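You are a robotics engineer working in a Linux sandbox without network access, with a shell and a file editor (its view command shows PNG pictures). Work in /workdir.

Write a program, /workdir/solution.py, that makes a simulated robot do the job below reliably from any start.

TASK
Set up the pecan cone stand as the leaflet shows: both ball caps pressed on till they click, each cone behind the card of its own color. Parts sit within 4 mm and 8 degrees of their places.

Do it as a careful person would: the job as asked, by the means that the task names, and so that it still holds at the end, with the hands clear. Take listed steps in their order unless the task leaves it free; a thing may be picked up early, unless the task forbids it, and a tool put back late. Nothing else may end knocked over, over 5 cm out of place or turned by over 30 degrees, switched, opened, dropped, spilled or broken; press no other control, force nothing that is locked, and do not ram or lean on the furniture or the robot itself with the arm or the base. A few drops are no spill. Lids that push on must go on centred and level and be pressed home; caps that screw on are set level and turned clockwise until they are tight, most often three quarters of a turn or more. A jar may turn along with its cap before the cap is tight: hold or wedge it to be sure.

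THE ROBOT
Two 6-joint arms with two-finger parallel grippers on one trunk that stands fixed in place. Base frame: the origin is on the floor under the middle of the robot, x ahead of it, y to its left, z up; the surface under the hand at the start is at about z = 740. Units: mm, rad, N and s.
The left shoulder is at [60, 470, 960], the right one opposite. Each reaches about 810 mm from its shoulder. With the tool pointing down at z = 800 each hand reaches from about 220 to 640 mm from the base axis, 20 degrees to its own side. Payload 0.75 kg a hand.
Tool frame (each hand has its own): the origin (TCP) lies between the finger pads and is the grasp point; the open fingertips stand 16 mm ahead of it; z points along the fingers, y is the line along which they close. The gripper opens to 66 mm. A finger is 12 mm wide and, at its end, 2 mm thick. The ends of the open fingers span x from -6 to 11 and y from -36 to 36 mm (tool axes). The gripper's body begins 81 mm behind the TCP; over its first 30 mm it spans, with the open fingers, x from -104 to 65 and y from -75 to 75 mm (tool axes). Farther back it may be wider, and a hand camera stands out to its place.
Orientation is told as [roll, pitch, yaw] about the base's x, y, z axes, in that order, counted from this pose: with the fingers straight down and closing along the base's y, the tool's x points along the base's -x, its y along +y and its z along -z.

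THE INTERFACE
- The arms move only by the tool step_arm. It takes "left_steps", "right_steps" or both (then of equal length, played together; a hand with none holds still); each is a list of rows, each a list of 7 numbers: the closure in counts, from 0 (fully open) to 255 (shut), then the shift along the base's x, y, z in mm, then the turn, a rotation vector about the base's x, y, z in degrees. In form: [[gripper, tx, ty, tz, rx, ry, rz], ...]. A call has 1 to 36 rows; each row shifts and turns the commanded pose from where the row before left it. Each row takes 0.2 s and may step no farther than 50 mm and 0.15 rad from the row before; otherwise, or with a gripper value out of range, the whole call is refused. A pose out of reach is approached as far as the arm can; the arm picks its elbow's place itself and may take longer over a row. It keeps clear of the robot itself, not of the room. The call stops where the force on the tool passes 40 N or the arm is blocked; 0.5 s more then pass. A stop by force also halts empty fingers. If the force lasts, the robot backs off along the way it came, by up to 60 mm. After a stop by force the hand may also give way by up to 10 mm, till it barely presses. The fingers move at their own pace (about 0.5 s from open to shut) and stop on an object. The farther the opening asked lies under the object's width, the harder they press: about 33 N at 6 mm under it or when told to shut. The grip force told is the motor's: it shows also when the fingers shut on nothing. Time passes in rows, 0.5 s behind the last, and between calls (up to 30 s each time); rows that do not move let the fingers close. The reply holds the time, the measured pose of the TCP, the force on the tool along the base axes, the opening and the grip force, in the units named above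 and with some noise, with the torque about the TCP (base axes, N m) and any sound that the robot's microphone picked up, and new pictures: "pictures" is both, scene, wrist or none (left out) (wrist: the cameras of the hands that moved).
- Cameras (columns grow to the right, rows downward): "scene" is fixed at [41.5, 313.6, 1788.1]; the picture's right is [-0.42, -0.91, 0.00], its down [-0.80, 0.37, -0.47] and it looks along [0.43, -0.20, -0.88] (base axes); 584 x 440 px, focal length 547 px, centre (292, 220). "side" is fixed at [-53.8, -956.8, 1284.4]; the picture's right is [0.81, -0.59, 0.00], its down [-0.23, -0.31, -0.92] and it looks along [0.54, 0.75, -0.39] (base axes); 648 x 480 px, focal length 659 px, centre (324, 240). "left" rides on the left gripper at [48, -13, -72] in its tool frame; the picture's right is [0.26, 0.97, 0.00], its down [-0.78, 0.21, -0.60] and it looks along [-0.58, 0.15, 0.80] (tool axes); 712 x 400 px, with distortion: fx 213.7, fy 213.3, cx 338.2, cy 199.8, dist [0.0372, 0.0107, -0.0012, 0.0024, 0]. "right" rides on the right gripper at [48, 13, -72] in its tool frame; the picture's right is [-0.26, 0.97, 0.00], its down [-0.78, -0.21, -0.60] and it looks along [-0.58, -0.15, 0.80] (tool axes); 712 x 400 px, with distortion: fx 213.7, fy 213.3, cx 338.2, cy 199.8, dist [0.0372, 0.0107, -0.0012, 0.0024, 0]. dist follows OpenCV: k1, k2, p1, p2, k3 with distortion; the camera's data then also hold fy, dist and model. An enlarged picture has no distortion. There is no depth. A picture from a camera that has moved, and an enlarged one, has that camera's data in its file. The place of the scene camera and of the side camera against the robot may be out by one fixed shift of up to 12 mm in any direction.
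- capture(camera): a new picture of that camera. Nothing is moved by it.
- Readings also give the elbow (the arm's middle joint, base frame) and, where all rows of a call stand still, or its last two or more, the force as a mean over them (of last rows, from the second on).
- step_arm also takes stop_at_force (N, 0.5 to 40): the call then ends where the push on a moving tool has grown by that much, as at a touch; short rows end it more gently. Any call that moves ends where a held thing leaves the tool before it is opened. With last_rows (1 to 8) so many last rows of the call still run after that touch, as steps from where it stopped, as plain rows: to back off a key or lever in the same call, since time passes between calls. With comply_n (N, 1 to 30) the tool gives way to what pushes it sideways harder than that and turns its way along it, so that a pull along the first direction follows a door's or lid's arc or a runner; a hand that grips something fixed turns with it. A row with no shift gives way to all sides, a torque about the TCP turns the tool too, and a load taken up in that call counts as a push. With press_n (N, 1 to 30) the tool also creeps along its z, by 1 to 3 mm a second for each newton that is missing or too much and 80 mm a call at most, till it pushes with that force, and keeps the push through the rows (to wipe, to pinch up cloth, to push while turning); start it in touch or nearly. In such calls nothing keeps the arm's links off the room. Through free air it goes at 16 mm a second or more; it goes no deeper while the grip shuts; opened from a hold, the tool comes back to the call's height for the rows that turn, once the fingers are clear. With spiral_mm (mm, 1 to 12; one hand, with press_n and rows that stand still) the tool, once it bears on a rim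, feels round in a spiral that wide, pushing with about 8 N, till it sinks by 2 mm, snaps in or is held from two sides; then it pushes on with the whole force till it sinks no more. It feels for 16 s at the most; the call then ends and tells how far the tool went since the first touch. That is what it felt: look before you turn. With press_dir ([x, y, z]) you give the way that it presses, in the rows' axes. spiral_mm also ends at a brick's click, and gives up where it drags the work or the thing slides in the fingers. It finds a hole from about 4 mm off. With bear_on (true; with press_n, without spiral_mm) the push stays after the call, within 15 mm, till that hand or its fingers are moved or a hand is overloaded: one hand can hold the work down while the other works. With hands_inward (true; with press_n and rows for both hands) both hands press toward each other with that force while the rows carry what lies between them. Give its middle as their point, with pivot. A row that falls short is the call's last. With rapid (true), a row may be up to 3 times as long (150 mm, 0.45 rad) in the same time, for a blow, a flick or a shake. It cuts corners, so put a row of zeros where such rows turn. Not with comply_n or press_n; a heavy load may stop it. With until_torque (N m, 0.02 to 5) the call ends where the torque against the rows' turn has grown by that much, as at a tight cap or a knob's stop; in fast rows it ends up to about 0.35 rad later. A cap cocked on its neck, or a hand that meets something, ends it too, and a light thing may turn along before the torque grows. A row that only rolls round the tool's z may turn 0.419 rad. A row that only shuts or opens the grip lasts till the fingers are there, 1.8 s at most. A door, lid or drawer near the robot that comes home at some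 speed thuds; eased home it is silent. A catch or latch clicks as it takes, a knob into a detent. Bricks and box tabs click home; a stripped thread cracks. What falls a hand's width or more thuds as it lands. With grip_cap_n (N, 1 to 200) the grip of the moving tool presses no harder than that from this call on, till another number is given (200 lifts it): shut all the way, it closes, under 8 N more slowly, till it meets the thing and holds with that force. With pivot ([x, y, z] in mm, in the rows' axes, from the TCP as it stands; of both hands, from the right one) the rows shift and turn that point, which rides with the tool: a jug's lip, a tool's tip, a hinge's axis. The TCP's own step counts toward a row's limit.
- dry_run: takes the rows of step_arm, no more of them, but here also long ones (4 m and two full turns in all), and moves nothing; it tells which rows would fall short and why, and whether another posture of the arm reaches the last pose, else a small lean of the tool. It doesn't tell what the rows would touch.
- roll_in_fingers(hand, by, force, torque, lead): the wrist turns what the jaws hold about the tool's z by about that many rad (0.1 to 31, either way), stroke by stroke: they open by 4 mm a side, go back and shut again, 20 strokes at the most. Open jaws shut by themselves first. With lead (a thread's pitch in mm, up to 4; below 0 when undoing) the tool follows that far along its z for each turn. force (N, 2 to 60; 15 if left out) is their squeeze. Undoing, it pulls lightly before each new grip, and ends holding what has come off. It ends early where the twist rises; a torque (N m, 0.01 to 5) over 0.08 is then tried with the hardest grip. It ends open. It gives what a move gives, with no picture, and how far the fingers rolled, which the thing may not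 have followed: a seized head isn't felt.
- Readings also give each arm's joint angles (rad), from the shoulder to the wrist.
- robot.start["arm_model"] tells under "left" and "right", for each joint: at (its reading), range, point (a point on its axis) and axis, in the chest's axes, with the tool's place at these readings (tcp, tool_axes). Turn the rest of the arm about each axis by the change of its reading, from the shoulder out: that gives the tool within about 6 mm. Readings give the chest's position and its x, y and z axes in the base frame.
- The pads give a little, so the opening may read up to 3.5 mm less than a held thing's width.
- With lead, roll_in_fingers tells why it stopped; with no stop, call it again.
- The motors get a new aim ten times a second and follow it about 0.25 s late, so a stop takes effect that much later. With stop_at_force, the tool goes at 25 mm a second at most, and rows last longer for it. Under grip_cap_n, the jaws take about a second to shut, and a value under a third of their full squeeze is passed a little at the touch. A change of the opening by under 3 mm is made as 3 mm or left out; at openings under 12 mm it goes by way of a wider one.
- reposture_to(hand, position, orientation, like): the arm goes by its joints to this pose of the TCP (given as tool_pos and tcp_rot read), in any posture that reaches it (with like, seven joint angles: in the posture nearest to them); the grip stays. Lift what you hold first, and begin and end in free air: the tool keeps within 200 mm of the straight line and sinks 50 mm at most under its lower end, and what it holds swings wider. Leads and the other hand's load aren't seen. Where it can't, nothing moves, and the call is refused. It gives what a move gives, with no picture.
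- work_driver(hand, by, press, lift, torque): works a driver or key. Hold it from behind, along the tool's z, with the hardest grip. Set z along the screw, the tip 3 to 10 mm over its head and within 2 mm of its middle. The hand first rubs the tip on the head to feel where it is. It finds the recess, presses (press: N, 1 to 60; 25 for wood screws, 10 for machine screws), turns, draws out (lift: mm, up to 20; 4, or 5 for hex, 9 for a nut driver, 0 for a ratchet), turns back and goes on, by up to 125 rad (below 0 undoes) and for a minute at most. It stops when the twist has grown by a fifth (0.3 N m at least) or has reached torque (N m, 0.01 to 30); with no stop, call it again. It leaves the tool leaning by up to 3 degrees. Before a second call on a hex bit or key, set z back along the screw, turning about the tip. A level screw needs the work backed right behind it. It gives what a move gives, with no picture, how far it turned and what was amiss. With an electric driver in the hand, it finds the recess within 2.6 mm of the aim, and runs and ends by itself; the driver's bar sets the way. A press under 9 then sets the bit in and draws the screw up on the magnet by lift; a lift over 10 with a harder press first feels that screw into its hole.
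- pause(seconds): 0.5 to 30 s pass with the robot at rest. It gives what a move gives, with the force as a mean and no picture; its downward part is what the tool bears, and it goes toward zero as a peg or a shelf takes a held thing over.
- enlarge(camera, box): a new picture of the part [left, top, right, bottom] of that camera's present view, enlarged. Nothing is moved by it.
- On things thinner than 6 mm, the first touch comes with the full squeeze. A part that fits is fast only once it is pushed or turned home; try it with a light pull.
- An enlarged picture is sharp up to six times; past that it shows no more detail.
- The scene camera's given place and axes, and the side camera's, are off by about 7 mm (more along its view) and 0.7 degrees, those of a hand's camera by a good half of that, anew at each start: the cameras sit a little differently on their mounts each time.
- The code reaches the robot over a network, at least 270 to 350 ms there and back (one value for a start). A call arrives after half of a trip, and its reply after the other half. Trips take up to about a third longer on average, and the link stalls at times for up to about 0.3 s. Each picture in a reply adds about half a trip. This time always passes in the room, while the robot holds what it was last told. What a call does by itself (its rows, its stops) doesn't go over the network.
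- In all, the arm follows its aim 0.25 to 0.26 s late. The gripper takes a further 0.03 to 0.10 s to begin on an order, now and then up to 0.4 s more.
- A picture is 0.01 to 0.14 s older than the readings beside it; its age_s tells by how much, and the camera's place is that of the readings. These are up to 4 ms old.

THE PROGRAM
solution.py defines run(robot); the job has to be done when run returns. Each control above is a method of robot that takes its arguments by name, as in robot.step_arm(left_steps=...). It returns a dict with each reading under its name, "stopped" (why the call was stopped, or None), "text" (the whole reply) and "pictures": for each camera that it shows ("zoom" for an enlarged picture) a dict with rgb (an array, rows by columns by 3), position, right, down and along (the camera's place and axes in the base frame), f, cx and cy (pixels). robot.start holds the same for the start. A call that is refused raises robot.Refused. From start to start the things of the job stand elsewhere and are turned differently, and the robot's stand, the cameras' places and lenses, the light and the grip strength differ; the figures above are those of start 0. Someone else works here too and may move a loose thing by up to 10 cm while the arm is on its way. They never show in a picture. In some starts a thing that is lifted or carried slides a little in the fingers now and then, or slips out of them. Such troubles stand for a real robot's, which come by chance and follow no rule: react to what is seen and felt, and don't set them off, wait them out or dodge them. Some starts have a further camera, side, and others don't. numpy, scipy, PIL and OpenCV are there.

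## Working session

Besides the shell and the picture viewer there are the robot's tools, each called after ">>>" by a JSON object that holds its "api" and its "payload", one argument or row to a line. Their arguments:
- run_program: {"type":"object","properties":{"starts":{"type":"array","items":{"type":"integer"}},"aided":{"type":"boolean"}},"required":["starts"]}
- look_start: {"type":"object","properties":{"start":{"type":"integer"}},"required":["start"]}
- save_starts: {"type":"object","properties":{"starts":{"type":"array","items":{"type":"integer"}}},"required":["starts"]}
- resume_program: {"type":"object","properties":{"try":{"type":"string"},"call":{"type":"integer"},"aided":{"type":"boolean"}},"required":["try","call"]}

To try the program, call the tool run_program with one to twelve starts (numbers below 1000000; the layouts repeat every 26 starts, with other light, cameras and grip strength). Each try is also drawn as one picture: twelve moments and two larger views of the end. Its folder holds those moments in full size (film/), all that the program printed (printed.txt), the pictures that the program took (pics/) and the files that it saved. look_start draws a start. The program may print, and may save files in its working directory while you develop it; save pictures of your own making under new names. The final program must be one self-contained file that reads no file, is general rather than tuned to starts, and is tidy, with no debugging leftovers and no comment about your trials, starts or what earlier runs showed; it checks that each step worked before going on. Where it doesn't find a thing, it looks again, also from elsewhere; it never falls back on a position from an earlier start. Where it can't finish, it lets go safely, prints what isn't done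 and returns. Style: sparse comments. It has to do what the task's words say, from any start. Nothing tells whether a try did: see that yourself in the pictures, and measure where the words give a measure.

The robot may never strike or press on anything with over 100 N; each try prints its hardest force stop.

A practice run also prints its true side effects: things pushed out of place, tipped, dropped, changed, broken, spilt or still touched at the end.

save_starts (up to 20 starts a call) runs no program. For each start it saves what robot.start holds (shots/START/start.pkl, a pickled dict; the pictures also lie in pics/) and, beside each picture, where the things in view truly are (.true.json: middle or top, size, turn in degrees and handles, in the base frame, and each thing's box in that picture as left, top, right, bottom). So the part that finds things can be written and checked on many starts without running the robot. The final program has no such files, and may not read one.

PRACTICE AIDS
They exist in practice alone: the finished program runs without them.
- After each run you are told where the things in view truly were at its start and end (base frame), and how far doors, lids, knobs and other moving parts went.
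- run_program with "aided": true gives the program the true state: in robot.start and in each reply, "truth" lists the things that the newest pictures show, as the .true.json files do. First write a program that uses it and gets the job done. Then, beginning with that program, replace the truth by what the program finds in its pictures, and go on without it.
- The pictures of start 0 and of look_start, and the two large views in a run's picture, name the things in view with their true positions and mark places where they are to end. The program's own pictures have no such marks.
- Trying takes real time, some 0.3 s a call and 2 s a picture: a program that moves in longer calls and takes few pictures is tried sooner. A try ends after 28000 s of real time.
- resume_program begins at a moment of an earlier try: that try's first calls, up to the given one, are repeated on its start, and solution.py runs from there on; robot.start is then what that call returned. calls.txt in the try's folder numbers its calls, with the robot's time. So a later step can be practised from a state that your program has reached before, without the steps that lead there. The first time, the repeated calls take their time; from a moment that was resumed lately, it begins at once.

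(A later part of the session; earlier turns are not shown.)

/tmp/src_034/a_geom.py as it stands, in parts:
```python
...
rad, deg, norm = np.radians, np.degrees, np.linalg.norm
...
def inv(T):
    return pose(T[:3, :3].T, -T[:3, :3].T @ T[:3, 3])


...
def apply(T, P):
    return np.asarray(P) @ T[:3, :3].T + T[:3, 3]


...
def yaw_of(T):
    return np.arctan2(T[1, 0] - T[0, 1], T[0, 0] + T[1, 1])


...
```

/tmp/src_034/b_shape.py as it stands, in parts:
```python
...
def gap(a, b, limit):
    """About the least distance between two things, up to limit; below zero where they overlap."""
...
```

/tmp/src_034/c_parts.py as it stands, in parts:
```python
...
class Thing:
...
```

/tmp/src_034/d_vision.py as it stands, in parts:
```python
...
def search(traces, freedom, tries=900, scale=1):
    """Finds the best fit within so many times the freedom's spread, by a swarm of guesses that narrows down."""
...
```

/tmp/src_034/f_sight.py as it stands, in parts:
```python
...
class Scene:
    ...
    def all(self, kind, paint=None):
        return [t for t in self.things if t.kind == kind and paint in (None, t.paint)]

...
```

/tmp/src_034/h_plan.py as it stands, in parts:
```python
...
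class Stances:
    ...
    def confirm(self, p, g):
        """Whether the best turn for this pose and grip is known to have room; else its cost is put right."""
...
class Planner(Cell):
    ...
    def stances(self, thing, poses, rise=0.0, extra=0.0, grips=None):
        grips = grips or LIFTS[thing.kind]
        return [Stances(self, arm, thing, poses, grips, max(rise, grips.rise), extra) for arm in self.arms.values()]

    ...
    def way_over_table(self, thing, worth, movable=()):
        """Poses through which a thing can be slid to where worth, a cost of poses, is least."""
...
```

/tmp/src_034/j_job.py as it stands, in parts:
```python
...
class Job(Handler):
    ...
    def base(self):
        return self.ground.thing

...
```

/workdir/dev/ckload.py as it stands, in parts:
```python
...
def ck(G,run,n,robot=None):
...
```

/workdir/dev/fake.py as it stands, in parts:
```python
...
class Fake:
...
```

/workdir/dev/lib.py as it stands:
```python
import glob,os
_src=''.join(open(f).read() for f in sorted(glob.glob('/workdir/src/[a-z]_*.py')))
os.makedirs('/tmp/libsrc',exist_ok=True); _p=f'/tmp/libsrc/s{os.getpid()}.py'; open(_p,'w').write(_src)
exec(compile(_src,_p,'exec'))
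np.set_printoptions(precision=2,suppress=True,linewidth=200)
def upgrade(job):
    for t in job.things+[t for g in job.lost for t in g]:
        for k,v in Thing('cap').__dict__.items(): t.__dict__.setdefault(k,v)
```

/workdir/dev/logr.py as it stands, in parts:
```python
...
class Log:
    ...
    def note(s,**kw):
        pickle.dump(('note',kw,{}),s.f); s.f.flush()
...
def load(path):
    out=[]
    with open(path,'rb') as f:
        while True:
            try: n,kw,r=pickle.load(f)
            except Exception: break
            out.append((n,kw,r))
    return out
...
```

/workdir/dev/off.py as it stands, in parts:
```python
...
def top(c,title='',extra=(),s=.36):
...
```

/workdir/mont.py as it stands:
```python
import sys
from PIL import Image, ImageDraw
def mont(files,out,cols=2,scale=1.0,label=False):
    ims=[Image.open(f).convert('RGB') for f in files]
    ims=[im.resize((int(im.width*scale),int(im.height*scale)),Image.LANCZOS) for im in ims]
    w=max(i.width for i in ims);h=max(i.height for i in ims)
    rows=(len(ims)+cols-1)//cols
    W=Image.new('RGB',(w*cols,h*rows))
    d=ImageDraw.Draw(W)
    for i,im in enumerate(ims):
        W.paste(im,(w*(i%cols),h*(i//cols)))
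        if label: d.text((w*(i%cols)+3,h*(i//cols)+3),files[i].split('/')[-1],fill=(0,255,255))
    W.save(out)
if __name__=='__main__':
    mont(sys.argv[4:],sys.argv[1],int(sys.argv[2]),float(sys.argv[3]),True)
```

```bash
cd /workdir && export OMP_NUM_THREADS=1; cat dev/ckload.py dev/off.py; ls runs/034_start75/ck; cat > /tmp/p1.py <<'E'
import sys; sys.path.insert(0,'/workdir/dev')
from lib import *; from off import *; from viz import sheet
import fake; from ckload import ck
r=fake.Fake(globals(),0); c=ck(globals(),'034_start75',sys.argv[1],r); upgrade(c)
print('edge',c.edge)
movable=[t for t in c.things if t.kind in ("shelf","cap","cone")]
way=c.way_over_table(c.base if c.base else c.all('base')[0],c.site_cost,movable); print(way[-1][:2,3],deg(yaw_of(way[-1])),len(way))
for t in c.all('shelf'):
    print(t.middle)
    for s in c.stances(t,[t.T]):
        print(s.arm.name,s.best.round(1))
        for g in range(s.best.shape[1]):
            while s.best[0,g]<np.inf and not s.confirm(0,g): pass
        print('   ',s.best.round(1))
    stops=c.stops(t,[Thing('base',T=T) for T in way]); print([ (np.isfinite(s.best.min(1)).sum(),len(s.poses)) for s in stops])
cv2.imwrite('/tmp/v.png',top(c,'x',[Thing('base',T=T) for T in way[1::2]])[...,::-1])
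E
python3 /tmp/p1.py 83
```

```text
import sys; sys.path.insert(0,'/workdir/dev')
import hooks,numpy as np
np.set_printoptions(precision=2,suppress=True,linewidth=200)
def ck(G,run,n,robot=None):
    class L: pass
    hooks.Ctx.G=G; hooks.Ctx.log=robot or L()
    import pickle
    class U(hooks.U):
        def find_class(s,m,name): return G[name] if m.startswith('<') else super().find_class(m,name)
    with open(f'/workdir/runs/{run}/ck/{n}.pkl','rb') as f: job=U(f).load()
    job.__dict__.setdefault('setbacks',[])
    return job
"""offline scenes"""
import pickle,cv2,numpy as np
from fake import Fake
def scene(G,n,cls=None):
    S=pickle.load(open('/workdir/dev/scenes.pkl','rb'))[n]; c=(cls or G['Cell'])(Fake(G,n)); c.edge=S['edge']; c.lost=[]
    for k,p,T in S['things']:
        if k=='rack':
            g=G['stocked_rack'](); G['put'](g,T); c.things+=g
        elif k not in('board','post','card'): c.things.append(G['Thing'](k,p,T))
    c.parks={name:c.parking_places(arm)[0] for name,arm in c.arms.items()}
    return c
COL={'red':(220,30,30),'green':(0,160,0),'blue':(30,60,220),'white':(120,120,120),'dark':(60,30,0),None:(190,130,50)}
def top(c,title='',extra=(),s=.36):
    im=np.full((int(800*s),int(1180*s),3),255,np.uint8); px=lambda P:np.round(np.c_[600-P[:,1],900-P[:,0]]*s*16).astype(np.int32)
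    cv2.line(im,*map(tuple,px(np.array([[c.edge,600],[c.edge,-600]]))),(0,0,0),1,cv2.LINE_AA,4)
    for y in (470,-470):
        for r in (521,625): cv2.circle(im,tuple(px(np.array([[60,y]]))[0]),int(r*s*16),(215,215,215),1,cv2.LINE_AA,4)
    for t in list(c.things)+list(extra):
        for k in t.shape.corners:
            cv2.polylines(im,[cv2.convexHull(px(k@t.T[:3,:3].T+t.T[:3,3]))],True,COL[t.paint] if t in c.things else (200,0,200),1,cv2.LINE_AA,4)
        if t.kind=='base': cv2.line(im,*map(tuple,px(np.array([[-90,-72,0],[90,-72,0]])@t.T[:3,:3].T+t.T[:3,3])),(200,0,200),2,cv2.LINE_AA,4)
    cv2.putText(im,title,(im.shape[1]-150,16),0,.5,(0,0,0)); cv2.rectangle(im,(0,0),(im.shape[1]-1,im.shape[0]-1),(0,0,0))
    return im
59.npy
59.pkl
83.npy
83.pkl
edge 192.0
[371.44  28.43] -34.43430807750426 11
[ 337.71 -439.15  745.  ]
left [[inf inf inf inf inf inf inf inf inf inf inf inf inf inf inf inf inf inf]]
    [[inf inf inf inf inf inf inf inf inf inf inf inf inf inf inf inf inf inf]]
right [[inf 0.1 inf 0.1 inf 0.  inf 0.  0.1 0.1 0.  inf 0.  inf 0.1 inf 0.1 inf]]
    [[inf 0.2 inf 0.1 inf 0.  inf 0.  0.1 0.1 0.  inf 0.  inf 0.1 inf 0.2 inf]]
[(np.int64(46), 115), (np.int64(67), 115)]
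[239.43  58.81 745.  ]
left [[0.4 0.4 0.5 0.2 0.3 0.  0.  0.  0.  0.  0.  0.  0.  0.3 0.2 0.5 0.4 0.4]]
    [[inf inf inf inf inf inf inf inf inf inf inf inf inf inf inf inf inf inf]]
right [[0.8 0.8 0.4 0.4 0.  0.  0.  0.1 0.1 0.1 0.1 0.  0.  0.  0.4 0.4 0.8 0.8]]
    [[inf inf inf inf inf inf inf inf inf inf inf inf inf inf inf inf inf inf]]
[(np.int64(55), 99), (np.int64(44), 99)]
```

```bash
cd /workdir && grep -n "card" runs/034_start70/dev.txt | grep -v "^.*descend" | cut -c1-175 | sed -n '1,200p' | awk 'NR<=34 || NR>=100' | head -75
```

```text
458:[677] grasp right blue card at [ 445. -332.  746.] lean 20
460:[681] look82 right0.84 blue card 0.92 d[ 0.6 -0.1  0. ] [0.  0.  0.1] rb[-2.4 -1.  -2.7]0.14 0.4s
470:[691] put_up right blue card
471:[696] look83 right0.91,scene0.86,side0.89 blue card 0.94 d[ 0.4 -0.5  0.2] [-0.  -0.1 -0.2] | base 0.91 d[ 0.3 -0.4  0. ] [-0.   0.  -0.2] rb[-0.4 -0.5  0.9]0.14 0.7s
473:[700] look84 right0.91,scene0.78,side0.83 blue card 0.94 d[-0.  -0.  -0.2] [-0.1  0.   0.2] | base 0.87 d[-0.  -0.1  0. ] [-0. -0.  0.] rb[-0.3 -0.6  0.8]0.20 0.6s
477:[706] look85 right0.92,scene0.67,side0.83 blue card 0.91 d[-0.8 -0.5 -0.9] [-0.4  1.   0. ] | base 0.88 d[-0.1  0.   0. ] [ 0. -0.  0.] rb[-0.7 -0.8  0.9]0.26 0.7s
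478:[706] holds True blue card off [-0.3 -2.9  2. ] tilt 11.9
481:[711] look86 right0.95,scene0.82,side0.83 blue card 0.96 d[-0.   0.3  0.5] [-0.4 -0.2  0. ] rb[-0.4 -0.6  1. ]0.33 0.7s
482:[711] holds True blue card off [-0.5  0.3  0.5] tilt 0.4
483:[711] CHECKPOINT blue card wall 1420s
484:[711] grasp right green card at [ 541. -332.  746.] lean 10
486:[715] look87 right0.83 green card 0.92 d[-0.6  1.6  0. ] [0.  0.  0.1] rb[-1.6 -0.1  0.1]0.47 0.4s
493:[722] put_up right green card
494:[730] look88 right0.94,scene0.96,side0.86 green card 0.86 d[ 0.7 -1.   1.5] [ 0.1  0.  -0.1] | base 0.93 d[-0.  -0.1  0. ] [-0.  0.  0.] rb[-0.2 -0.4  1. ]0.18 0.9s
496:[734] look89 right0.93,scene0.95,side0.79 green card 0.94 d[ 0.  -0.5  0.1] [-0.5 -0.1 -0.3] | base 0.88 d[ 0. -0.  0.] [-0.  0. -0.] rb[-0.2 -0.5  0.7]0.17 0.7s
501:[741] look90 right0.77,scene0.91,side0.78 green card 0.96 d[-1.5 -1.4  1.9] [-1.   1.5  0.3] | base 0.81 d[0.5 0.9 0. ] [-0.   0.   0.1] rb[-0.6 -0.2  1.2]0.27 2.0s
502:[741] holds False green card off [-0.7 -3.1  7.1] tilt 11.5
505:[746] look91 right0.78,scene0.95,side0.79 green card 0.91 d[ 0.9  0.1 -0.5] [ 0.8 -1.1  0.4] | base 0.84 d[0.1 0.3 0. ] [-0.  0. -0.] rb[-0.6 -0.4  0.7]0.12 0.7s
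515:[758] look92 right0.91,scene0.96,side0.80 green card 0.92 d[0.1 0.8 0.7] [ 0.8 -0.1 -0.2] | base 0.89 d[0.  0.1 0. ] [-0.  0.  0.] rb[-0.5 -0.3  0.9]0.10 1.0s
524:[769] look93 right0.77,scene0.96,side0.89 green card 0.96 d[-1.  -0.9 -0.1] [-1.6  1.4 -0.1] | base 0.89 d[0.8 1.5 0. ] [-0.   0.   0.1] rb[-0.6 -0.3  1.1]0.23 1.7s
525:[769] holds False green card off [-0.9 -2.9  6.7] tilt 11.1
528:[774] look94 right0.80,scene0.95,side0.80 green card 0.92 d[ 0.9  0.2 -0.3] [ 0.9 -1.4  0.2] | base 0.85 d[ 0.2  0.4 -0. ] [-0.   0.  -0.1] rb[-0.7 -0.3  0.7]0.06 1.0s
533:[781] look95 right0.92,scene0.96,side0.80 green card 0.92 d[-0.2  0.8  0.2] [0.8 0.2 0.1] | base 0.89 d[ 0.1 -0.   0. ] [-0.  0.  0.] rb[-0.5 -0.4  0.9]0.13 0.9s
545:[795] look96 right0.76,scene0.97,side0.84 green card 0.96 d[-0.8 -0.9  0.2] [-1.5  1.3 -0.1] | base 0.86 d[1.9 3.  0. ] [ 0.  -0.   0.1] rb[-0.7 -0.4  1.2]0.19 1.4s
546:[795] holds False green card off [-0.7 -2.9  6.5] tilt 11.4
549:[800] look97 right0.81,scene0.96,side0.81 green card 0.94 d[1.4 0.5 0.1] [ 1.2 -1.6 -0.2] | base 0.85 d[0.4 0.5 0. ] [ 0.  -0.  -0.1] rb[-0.4 -0.4  0.9]0.15 0.6s
563:[816] look98 right0.93,scene0.97,side0.79 green card 0.96 d[-0.1  0.  -0.4] [-0.2  0.1  0.1] | base 0.90 d[ 0.1  0.2 -0. ] [-0.  0. -0.] rb[-0.5 -0.2  0.7]0.14 0.8s
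574:[829] look99 right0.74,scene0.93,side0.78 green card 0.96 d[-1.2 -0.6  0.3] [-1.1  1.4  0.1] | base 0.82 d[1.6 2.4 0. ] [-0.  0.  0.] rb[-0.6 -0.4  1.2]0.25 1.6s
575:[829] holds False green card off [-0.8 -2.9  6.6] tilt 11.3
578:[834] look100 right0.80,scene0.94,side0.73 green card 0.86 d[ 1.3 -0.  -0.7] [ 0.3 -1.4  0.1] | base 0.83 d[0.3 0.4 0. ] [-0.   0.  -0.1] rb[-0.5 -0.3  0.7]0.04 0.7s
585:[843] look101 right0.75,scene0.96,side0.74 green card 0.95 d[-0.9 -0.1  0.4] [-0.3  1.2 -0.2] | base 0.81 d[1.3 2.3 0. ] [ 0.  -0.  -0.1] rb[-0.5 -0.5  0.9]0.17 1.7s
586:[843] holds False green card off [-0.5 -3.1  6. ] tilt 11.9
589:[848] look102 right0.85,scene0.96,side0.75 green card 0.80 d[ 0.9 -0.3  0.3] [-0.2 -1.6 -0.3] | base 0.83 d[0.5 0.7 0. ] [-0.   0.  -0.1] rb[-0.7 -0.1  0.8]0.21 0.5s
593:[851] TROUBLE the green card doesn't go in
833:[1188] look149 right0.86,scene0.93,side0.69 green card 0.95 d[1.1 0.8 0.1] [ 1.4 -1.3 -0.1] | base 0.81 d[0.2 0.6 0. ] [ 0. -0. -0.] rb[-0.2  0.6  1.7]0.23 0.5s
837:[1194] look150 right0.80,scene0.93,side0.69 green card 0.95 d[-0.8 -0.9  0.1] [-1.7  1.3  0. ] | base 0.81 d[0.4 0.7 0. ] [-0. -0. -0.] rb[-0.   0.7  1.7]0.18 0.8s
838:[1194] holds False green card off [-1.  -3.1  5.9] tilt 11.0
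841:[1199] look151 right0.80,scene0.94,side0.71 green card 0.94 d[0.7 0.7 0.3] [ 1.6 -1.3 -0.1] | base 0.82 d[0.2 0.2 0. ] [-0.   0.  -0.1] rb[-0.3  0.5  1.5]0.05 0.7s
845:[1205] look152 right0.79,scene0.93,side0.72 green card 0.96 d[-0.6 -1.2 -0.5] [-1.7  0.9  0.1] | base 0.81 d[1.1 1.5 0. ] [-0.   0.  -0.1] rb[-0.3  0.4  1.5]0.14 1.6s
846:[1205] holds True green card off [-0.8 -3.4  5. ] tilt 11.4
849:[1210] look153 right0.89,scene0.96,side0.72 green card 0.96 d[0.  1.1 0.4] [-0.1 -0.1  0.1] rb[0.3 0.4 1.7]0.19 1.1s
850:[1210] holds True green card off [-0.6  0.5  0.4] tilt 0.2
851:[1210] CHECKPOINT green card wall 2348s
852:[1210] grasp right red card at [ 496. -332.  746.] lean 20
854:[1214] look154 right0.69 red card 0.92 d[-0.2  1.8  0. ] [0. 0. 0.] rb[-0.2  0.4 -3.5]0.23 0.1s
861:[1221] put_up right red card
862:[1226] look155 right0.69,scene0.81,side0.81 red card 0.89 d[1.7 0.9 1.9] [-0.1 -0.1  0. ] | base 0.76 d[-0.   0.5  0. ] [-0.   0.   0.1] rb[1.3 0.8 0.2]0.41 2.4s
864:[1230] look156 right0.76,scene0.80,side0.80 red card 0.96 d[ 0.5 -0.4 -1.3] [-0.9 -0.5 -0.2] | base 0.77 d[-0.1  0.1  0. ] [ 0. -0.  0.] rb[1.3 0.8 0.8]0.29 2.1s
880:[1248] look157 right0.81,scene0.80,side0.82 red card 0.95 d[-1.6 -0.5  0.6] [-1.3  1.5 -0.1] | base 0.80 d[0.4 0.7 0. ] [ 0.  -0.  -0.3] rb[1.1 0.9 0.6]0.31 3.2s
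881:[1248] holds True red card off [-0.6 -3.4  3.7] tilt 11.0
884:[1253] look158 right0.81,scene0.81,side0.82 red card 0.97 d[-0.3  0.7  0.7] [ 0.1 -0.1 -0. ] rb[0.7 1.  1.1]0.38 0.9s
885:[1253] holds True red card off [-0.5  0.2  0.7] tilt 0.1
886:[1253] CHECKPOINT red card wall 2423s
903:[1264] holds True blue card off [-0.2 -0.4  0.1] tilt 1.0
904:[1264] holds True green card off [-0.2  0.2  0.1] tilt 0.8
905:[1264] holds True red card off [-0.4  0.1 -0.2] tilt 0.8
```

```bash
cd /workdir && sed -n '470,482p;493,512p' runs/034_start70/dev.txt | cut -c1-150; python3 mont.py /tmp/v.jpg 1 0.9 runs/034_start70/looks/089.jpg runs/034_start70/looks/090.jpg
```

```text
[691] put_up right blue card
[696] look83 right0.91,scene0.86,side0.89 blue card 0.94 d[ 0.4 -0.5  0.2] [-0.  -0.1 -0.2] | base 0.91 d[ 0.3 -0.4  0. ] [-0.   0.  -0.2] rb[-0.4 -0.
[697] descend miss [0.9 1.  0.1] [ 0.  -0.  -0.1] z 807.1 way [ 1.  1.  1.  1. -1. -1.]
[700] look84 right0.91,scene0.78,side0.83 blue card 0.94 d[-0.  -0.  -0.2] [-0.1  0.   0.2] | base 0.87 d[-0.  -0.1  0. ] [-0. -0.  0.] rb[-0.3 -0.6  
[701] descend miss [0.3 0.  1.1] [ 0.4 -0.1  0.1] z 806.4 way [ 1.  1.  1.  1. -1. -1.]
[702] move miss [-0.3 -0.3  0. ] [ 0.3  0.1 -0.1] z 800.0 F [-0.5, -0.4, 3.5]
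[703] move miss [-0.1  0.6 -1.1] [ 0.1 -0.2  0. ] z 798.1 F [-7.0, -6.9, 5.8]
[706] look85 right0.92,scene0.67,side0.83 blue card 0.91 d[-0.8 -0.5 -0.9] [-0.4  1.   0. ] | base 0.88 d[-0.1  0.   0. ] [ 0. -0.  0.] rb[-0.7 -0.8  
[706] holds True blue card off [-0.3 -2.9  2. ] tilt 11.9
[707] set_fingers 14 -> 13.7
[708] move miss [-0.2 -0.4  1.2] [ 0.2  0.  -0.3] z 820.8 F [1.3, 0.7, -6.4]
[711] look86 right0.95,scene0.82,side0.83 blue card 0.96 d[-0.   0.3  0.5] [-0.4 -0.2  0. ] rb[-0.4 -0.6  1. ]0.33 0.7s
[711] holds True blue card off [-0.5  0.3  0.5] tilt 0.4
[722] put_up right green card
[730] look88 right0.94,scene0.96,side0.86 green card 0.86 d[ 0.7 -1.   1.5] [ 0.1  0.  -0.1] | base 0.93 d[-0.  -0.1  0. ] [-0.  0.  0.] rb[-0.2 -0.4 
[731] descend miss [-0.3 -0.5 -0.8] [-0.2  0.2  0.1] z 809.1 way [ 1.  1.  1.  1. -1. -1.]
[734] look89 right0.93,scene0.95,side0.79 green card 0.94 d[ 0.  -0.5  0.1] [-0.5 -0.1 -0.3] | base 0.88 d[ 0. -0.  0.] [-0.  0. -0.] rb[-0.2 -0.5  0.
[735] descend miss [-0.9 -0.3  0.2] [-0.1 -0.1  0.1] z 807.7 way [ 1.  1.  1.  1. -1. -1.]
[736] descend miss [-0.7  0.5 -0.3] [0.  0.2 0.1] z 808.2 way [ 1.  1.  1.  1. -1. -1.]
[737] move miss [ 0.4  0.8 -0.4] [-0.  -0.1 -0. ] z 800.8 F [-3.5, -4.7, 3.7]
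[738] move miss [-0.  -0.1 -3. ] [-0.1 -0.1 -0. ] z 800.5 F [-9.0, -13.7, 7.8]
[741] look90 right0.77,scene0.91,side0.78 green card 0.96 d[-1.5 -1.4  1.9] [-1.   1.5  0.3] | base 0.81 d[0.5 0.9 0. ] [-0.   0.   0.1] rb[-0.6 -0.2 
[741] holds False green card off [-0.7 -3.1  7.1] tilt 11.5
[742] move miss [-0.5 -1.2  0.2] [ 0.1  0.1 -0.1] z 809.7 F [1.4, 1.8, -5.7]
[743] descend miss [ 0.6 -0.3  0.3] [ 0.   0.1 -0. ] z 805.8 way [ 1.  1.  1.  1. -1. -1.]
[746] look91 right0.78,scene0.95,side0.79 green card 0.91 d[ 0.9  0.1 -0.5] [ 0.8 -1.1  0.4] | base 0.84 d[0.1 0.3 0. ] [-0.  0. -0.] rb[-0.6 -0.4  0.
[747] descend miss [1.5 1.3 2.6] [ 0.4 -0.3  0. ] z 803.8 way [ 1.  1.  1.  1. -1. -1.]
[748] descend miss [ 0.2 -0.8  0.6] [ 0.  -0.2  0. ] z 805.8 way [ 1.  1.  1.  1. -1. -1.]
[749] move miss [-0.1 -1.1 -4. ] [ 0.  -0.2 -0.1] z 803.0 F [0.9, -0.5, 10.7]
[750] move miss [-0.4 -0.6 -0.2] [-0.  -0.   0.1] z 809.8 F [0.3, 1.2, -6.1]
[751] descend miss [-0.7 -0.7 -1. ] [-0.1  0.2  0.1] z 807.4 way [ 1.  1.  1.  1. -1. -1.]
[752] descend miss [-0.1 -0.4 -0.8] [ 0.  -0.2 -0.1] z 807.3 way [ 1.  1.  1.  1. -1. -1.]
[753] move miss [-0.1 -0.6 -3.8] [-0.1  0.  -0. ] z 802.7 F [0.7, -0.4, 10.7]
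```

View /tmp/v.jpg

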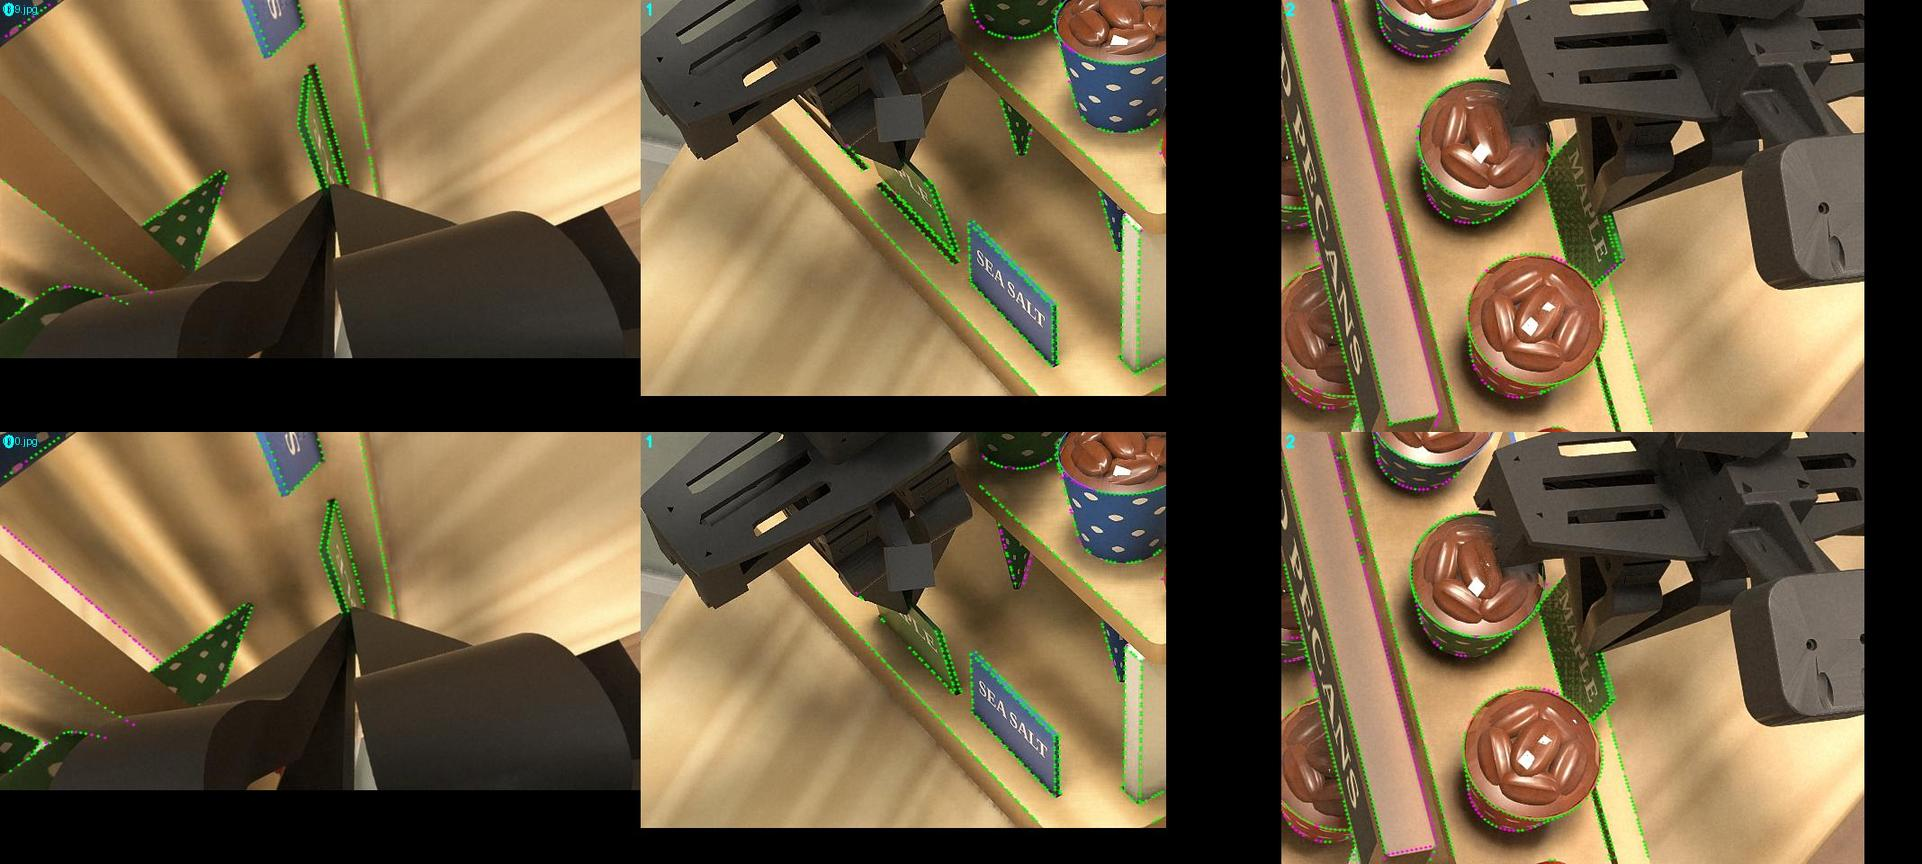

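```bash
cd /workdir && python3 - <<'E'
import glob,re
for f in sorted(glob.glob('runs/03[124]_*/dev.txt')):
    L=open(f).read().split('\n'); out=[]; pecks=0
    for i,l in enumerate(L):
        if 'put_up' in l: start=i
        if 'holds' in l and 'card' in l and 'look' in L[i-1] and '| base' in L[i-1]:
            m=re.search(r'off \[(.*)\] tilt (\S+)',l); b=re.search(r'base \S+ d\[(.*?)\]',L[i-1]); off=[float(x) for x in m[1].split()]
            bd=sum(float(x)**2 for x in b[1].split())**.5
            if 'True' in l:
                n=sum('move miss' in x for x in L[start:i])
                nx=next((x for x in L[i+1:] if 'holds' in x),''); m2=re.search(r'off \[(.*)\] tilt (\S+)',nx)
                out.append(f'{off[2]:.1f}/{m[2]}/b{bd:.1f}/n{n}->{m2[1].split()[-1]}/{m2[2]}' if m2 else '?')
            else: out.append(f'({off[2]:.1f})')
    print(f[5:16],' '.join(out)[:200])
E
```

```text
031_start26 3.4/12.0/b0.2/n2->0.4/0.9 3.3/10.7/b0.3/n2->0.2/0.0 3.2/11.3/b0.2/n4->0.7/1.5
031_start55 
031_start57 
031_start60 3.1/12.4/b0.2/n2->0.3/6.4 (5.3) (5.9) (5.3) 3.4/10.5/b0.1/n17->0.3/0.2 2.4/10.3/b0.0/n2->0.3/0.2
032_start54 3.7/12.4/b0.4/n2->1.6/6.6 3.1/11.9/b0.3/n2->0.4/5.9 3.2/11.3/b0.1/n2->0.4/0.1
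032_start58 3.1/11.9/b0.2/n2->0.2/0.3 3.8/12.2/b0.2/n2->0.2/0.1 3.5/11.2/b0.1/n2->0.3/0.5
032_start61 
032_start65 1.4/11.7/b0.2/n2->-1./0.7 4.0/10.4/b0.1/n4->0.3/0.2 4.0/12.4/b0.0/n4->0.4/0.3
032_start66 1.9/9.6/b0.1/n2->0.5/1.7 4.0/10.3/b0.2/n2->0.3/0.1 2.7/10.5/b0.1/n2->0.3/0.6
032_start67 3.2/10.6/b0.5/n2->0.6/0.0 2.8/10.7/b0.1/n2->0.4/0.2 2.7/10.1/b0.1/n2->0.4/0.2
032_start68 
032_start69 3.5/11.1/b0.5/n2->0.3/0.3 3.8/11.4/b0.1/n2->0.3/0.2 3.3/10.8/b0.0/n2->0.5/0.2
034_start70 2.0/11.9/b0.1/n2->0.5/0.4 (7.1) (6.7) (6.5) (6.6) (6.0) (6.2) (6.8) (5.3) (6.2) (5.7) (5.9) (5.9) (5.2) (6.1) (5.8) (5.6) (5.6) (5.6) (6.4) (5.7) (5.9) 5.0/11.4/b1.9/n47->0.4/0.2 3.7/11.0/b0.8/n6->0.7
034_start71 3.4/13.1/b0.4/n2->-1.5/6.7 2.6/13.6/b0.1/n6->1./4.7 2.7/11.3/b0.1/n2->0./6.6
034_start72 2.4/11.2/b0.4/n2->0.4/0.2 3.2/11.9/b0.3/n4->0.3/7.3 2.9/11.8/b0.1/n2->0.6/6.6
034_start73 3.0/11.2/b0.4/n2->0.3/0.2 1.3/11.8/b0.1/n2->0.1/0.3 2.1/10.5/b0.0/n8->-0.1/0.3
034_start74 3.0/11.2/b0.1/n2->0.4/0.4 2.9/9.5/b0.2/n2->0.3/0.7 2.7/10.3/b0.1/n2->0.5/0.1
034_start75 
034_start87 3.2/12.0/b0.2/n2->-0.8/0.4 3.2/12.5/b0.1/n2->-0.2/0.7 3.2/11.3/b0.0/n2->0.6/6.7
034_start94 3.3/11.4/b0.1/n2->0.3/6.2 4.4/10.4/b0.1/n2->0.2/6.8 2.9/11.1/b0.0/n2->0.5/4.3
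```

```bash
cd /workdir && export OMP_NUM_THREADS=1; cat src/c_parts.py | sed -n 1,140p; cat > /tmp/p2.py <<'E'
import sys; sys.path.insert(0,'/workdir/dev')
from lib import *; import fake; from ckload import ck
from logr import load
run_,k=sys.argv[1:3]
r=fake.Fake(globals(),0); c=ck(globals(),run_,k,r); upgrade(c)
L=load(f'runs/{run_}/log.pkl'); a=c.arms['right']
for n in map(int,sys.argv[3:]):
    a.note(L[n][2]); B=inv(c.base.T)
    print(n,apply(B,a.T[:3,3]).round(1),(B[:3,:3]@a.T[:3,2]).round(2),[(part,str(t),round(g,1)) for part,b in zip('ffh',a.bodies) for t in c.things for g in [gap(b,t,12)] if g<9 and t.kind!='card'])
print([(str(t),apply(B,apply(t.T,(0,0,113))).round(1)) for t in c.all('cone') if t.T[2,3]<780])
E
python3 /tmp/p2.py 034_start70 711 702 703 737 738
```

```text
# ---------------------------------------------------------------- the kit

TABLE = 740.0
COLOURS = {"red": -68.0, "green": 0.0, "blue": 68.0}
END, FRONT, BACK = 112.0, -22.0, 50.0
CONE_RIM = 112.8
CONE_SLOPE = np.arctan2(24.0 - 1.3, CONE_RIM)


def base_shape():
    s = Shape()
    s.rim(0, 0, 16, 256, 172, 1, 7)
    s.box((-128, 128), (-86, 86), (0, 16))
    for u in (-END, END):
        s.rim(u, 14, 16, 11.2, 129.4, -1)
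    for u in COLOURS.values():
        s.rim(u, -72, 16, 57.2, 3, -1)
    return s


def shelf_shape():
    s = Shape()
    s.rim(0, 0, 10, 250, 54, 1, 6)
    s.box((-125, 125), (-27, 27), (0, 10))
    for u, r in ((-END, 4.6), (-68, 16), (0, 16), (68, 16), (END, 4.6)):
        s.ring(np.array([u, 0, 10]), r, -1, Z, True)
    return s


def board_shape():
    s = Shape()
    s.prism([(-64, 0), (64, 0), (64, 110), (6, 110), (6, 82), (-64, 82)], 10, np.array([Y, Z, X]).T)
    s.box((-5, 5), (-64, 64), (0, 82))
    s.box((-5, 5), (6, 64), (0, 110))
    s.peg(0, -36, 82, 104)
    s.peg(0, 36, 110, 132)
    return s


def post_shape():
    s = Shape()
    s.turned(0, 0, 0, 9, 70, 9)
    s.ring(np.array([0, 0, 70.7]), 8.7, 1)
    s.ring(np.array([0, 0, 0.3]), 8.7, 1, -Z)
    s.peg(0, 0, 71, 85)
    return s


def plate_shape(length, thick, height):
    s = Shape()
    x = length / 2
    s.prism([(-x, 0), (x, 0), (x, height), (-x, height)], thick, np.array([X, Z, -Y]).T)
    s.box((-x, x), (-thick / 2, thick / 2), (0, height))
    return s


def cone_shape():
    s = Shape()
    s.turned(0, 0, 0, 1.3, CONE_RIM, 24.0)
    s.ring(np.array([0, 0, CONE_RIM]), 24.0, 1)
    s.turned(0, 0, CONE_RIM, 22, 122, 9, drawn=False)
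    return s


def cap_shape():
    s = Shape()
    s.knob((6.9, 0), (10.7, 5.1), (12, 11), (10.6, 17), (6.9, 20.9), (2.9, 22.5))
    return s


def rack_shape():
    s = Shape()
    s.rim(0, 0, 16, 230, 156, 1, 7)
    s.box((-115, 115), (-78, 78), (0, 16))
    return s


def leaflet_shape():
    s = Shape()
    up, out = rx(rad(-32)) @ Z, rx(rad(-32)) @ -Y
    corners = [np.array([x, 0, 8]) + h * up for x, h in ((-210, 0), (210, 0), (210, 297), (-210, 297))]
    for a, b in zip(corners, np.roll(corners, -1, 0)):
        s.line(a, b, out, unit(np.cross(b - a, out)))
    s.solid(corners + [(x, 160, 0) for x in (-210, 210)])
    return s


SHAPES = {kind: shape.bound() for kind, shape in {
    "base": base_shape(), "shelf": shelf_shape(), "board": board_shape(), "post": post_shape(),
    "sign": plate_shape(250, 16, 44), "card": plate_shape(56, 2, 40), "cone": cone_shape(), "cap": cap_shape(),
    "rack": rack_shape(), "leaflet": leaflet_shape()}.items()}

# the ways in which things lie on the table, the usual one first, each with the turn (degrees) that changes nothing
UPRIGHT = np.eye(4)
RESTS = {"base": [(UPRIGHT, 360)], "rack": [(UPRIGHT, 360)], "leaflet": [(UPRIGHT, 360)], "shelf": [(UPRIGHT, 180)],
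         "cap": [(UPRIGHT, 1)], "cone": [(pose(ry(np.pi / 2 - CONE_SLOPE), (-60, 0, 1.3)), 360)],
         "post": [(UPRIGHT, 1), (pose(ry(np.pi / 2), (-42, 0, 9)), 360)],
         "board": [(UPRIGHT, 360), *((pose(ry(s * np.pi / 2), (-66 * s, 0, 5)), 360) for s in (1, -1))],
         "sign": [(UPRIGHT, 180), (pose(rx(np.pi / 2), (0, 22, 8)), 180)],
         "card": [(UPRIGHT, 180), (pose(rx(np.pi / 2), (0, 20, 1)), 180)]}
# a blank patch of the face (x and z), where there would be print if the thing were upside down
BLANKS = {"sign": np.s_[-11:-5:0.5, 15:29:0.5], "card": np.s_[-20:20:0.5, 10:17:0.5]}
# the flat parts that something may fall on
FLOORS = {"rack": 16, "base": 16, "shelf": 10}


class Thing:
    def __init__(self, kind, paint=None, T=UPRIGHT, shape=None):
        self.kind, self.paint, self.T = kind, paint, T
        self.shape = shape or SHAPES[kind]
        # what it sits on or in, its place there, and the spread of its pose about that place and a pivot
        self.on, self.seat, self.play, self.pivot = None, None, None, self.shape.middle
        self.blur, self.margin = 0.2, 0.0
        # its place in the rack, whether it has clicked onto a peg, and the tones in which it has shown
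        self.home, self.fast, self.tones = None, False, []
        # which of its rests it is in, whether it lies loosely as it fell, and the poses that it may have fallen into
        self.rest, self.fallen, self.berths = 0, False, []

    def __str__(self):
        return f"{self.paint} {self.kind}" if self.paint and self.kind in ("cone", "card") else self.kind

    def sit(self, on, seat, play, pivot=(0, 0, 0)):
        self.on, self.seat, self.play, self.pivot, self.fallen = on, seat, play, np.array(pivot, float), False

    @property
    def middle(self):
        return apply(self.T, self.shape.middle)


def stocked_rack():
    rack = Thing("rack")
    parts = [Thing("board", "white", at(x, 0, 6)) for x in (-92, -42)]
    parts += [Thing("post", "white", at(8, y, 6)) for y in (-42, 42)]
    parts += [Thing("card", None, at(72, y, 6)) for y in (-44, 4, 52)]
    for part in parts:
        part.sit(rack, part.T, sliding(0.5, 0.4))
        part.home = part.T[:3, 3]
    return [rack] + parts
702 [ 77.5 -82.9  59.6] [-0.34  0.21 -0.92] []
703 [ 78.  -81.1  57.7] [-0.35  0.21 -0.91] []
737 [ -1.  -84.5  60.8] [-0.19  0.23 -0.96] []
738 [ -1.2 -80.9  60.4] [-0.19  0.23 -0.96] []
[('red cone', array([-68.8, -21.9, 137.9])), ('green cone', array([ -0.2, -22.1, 137.4])), ('blue cone', array([ 67.3, -20.9, 137.6]))]
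```

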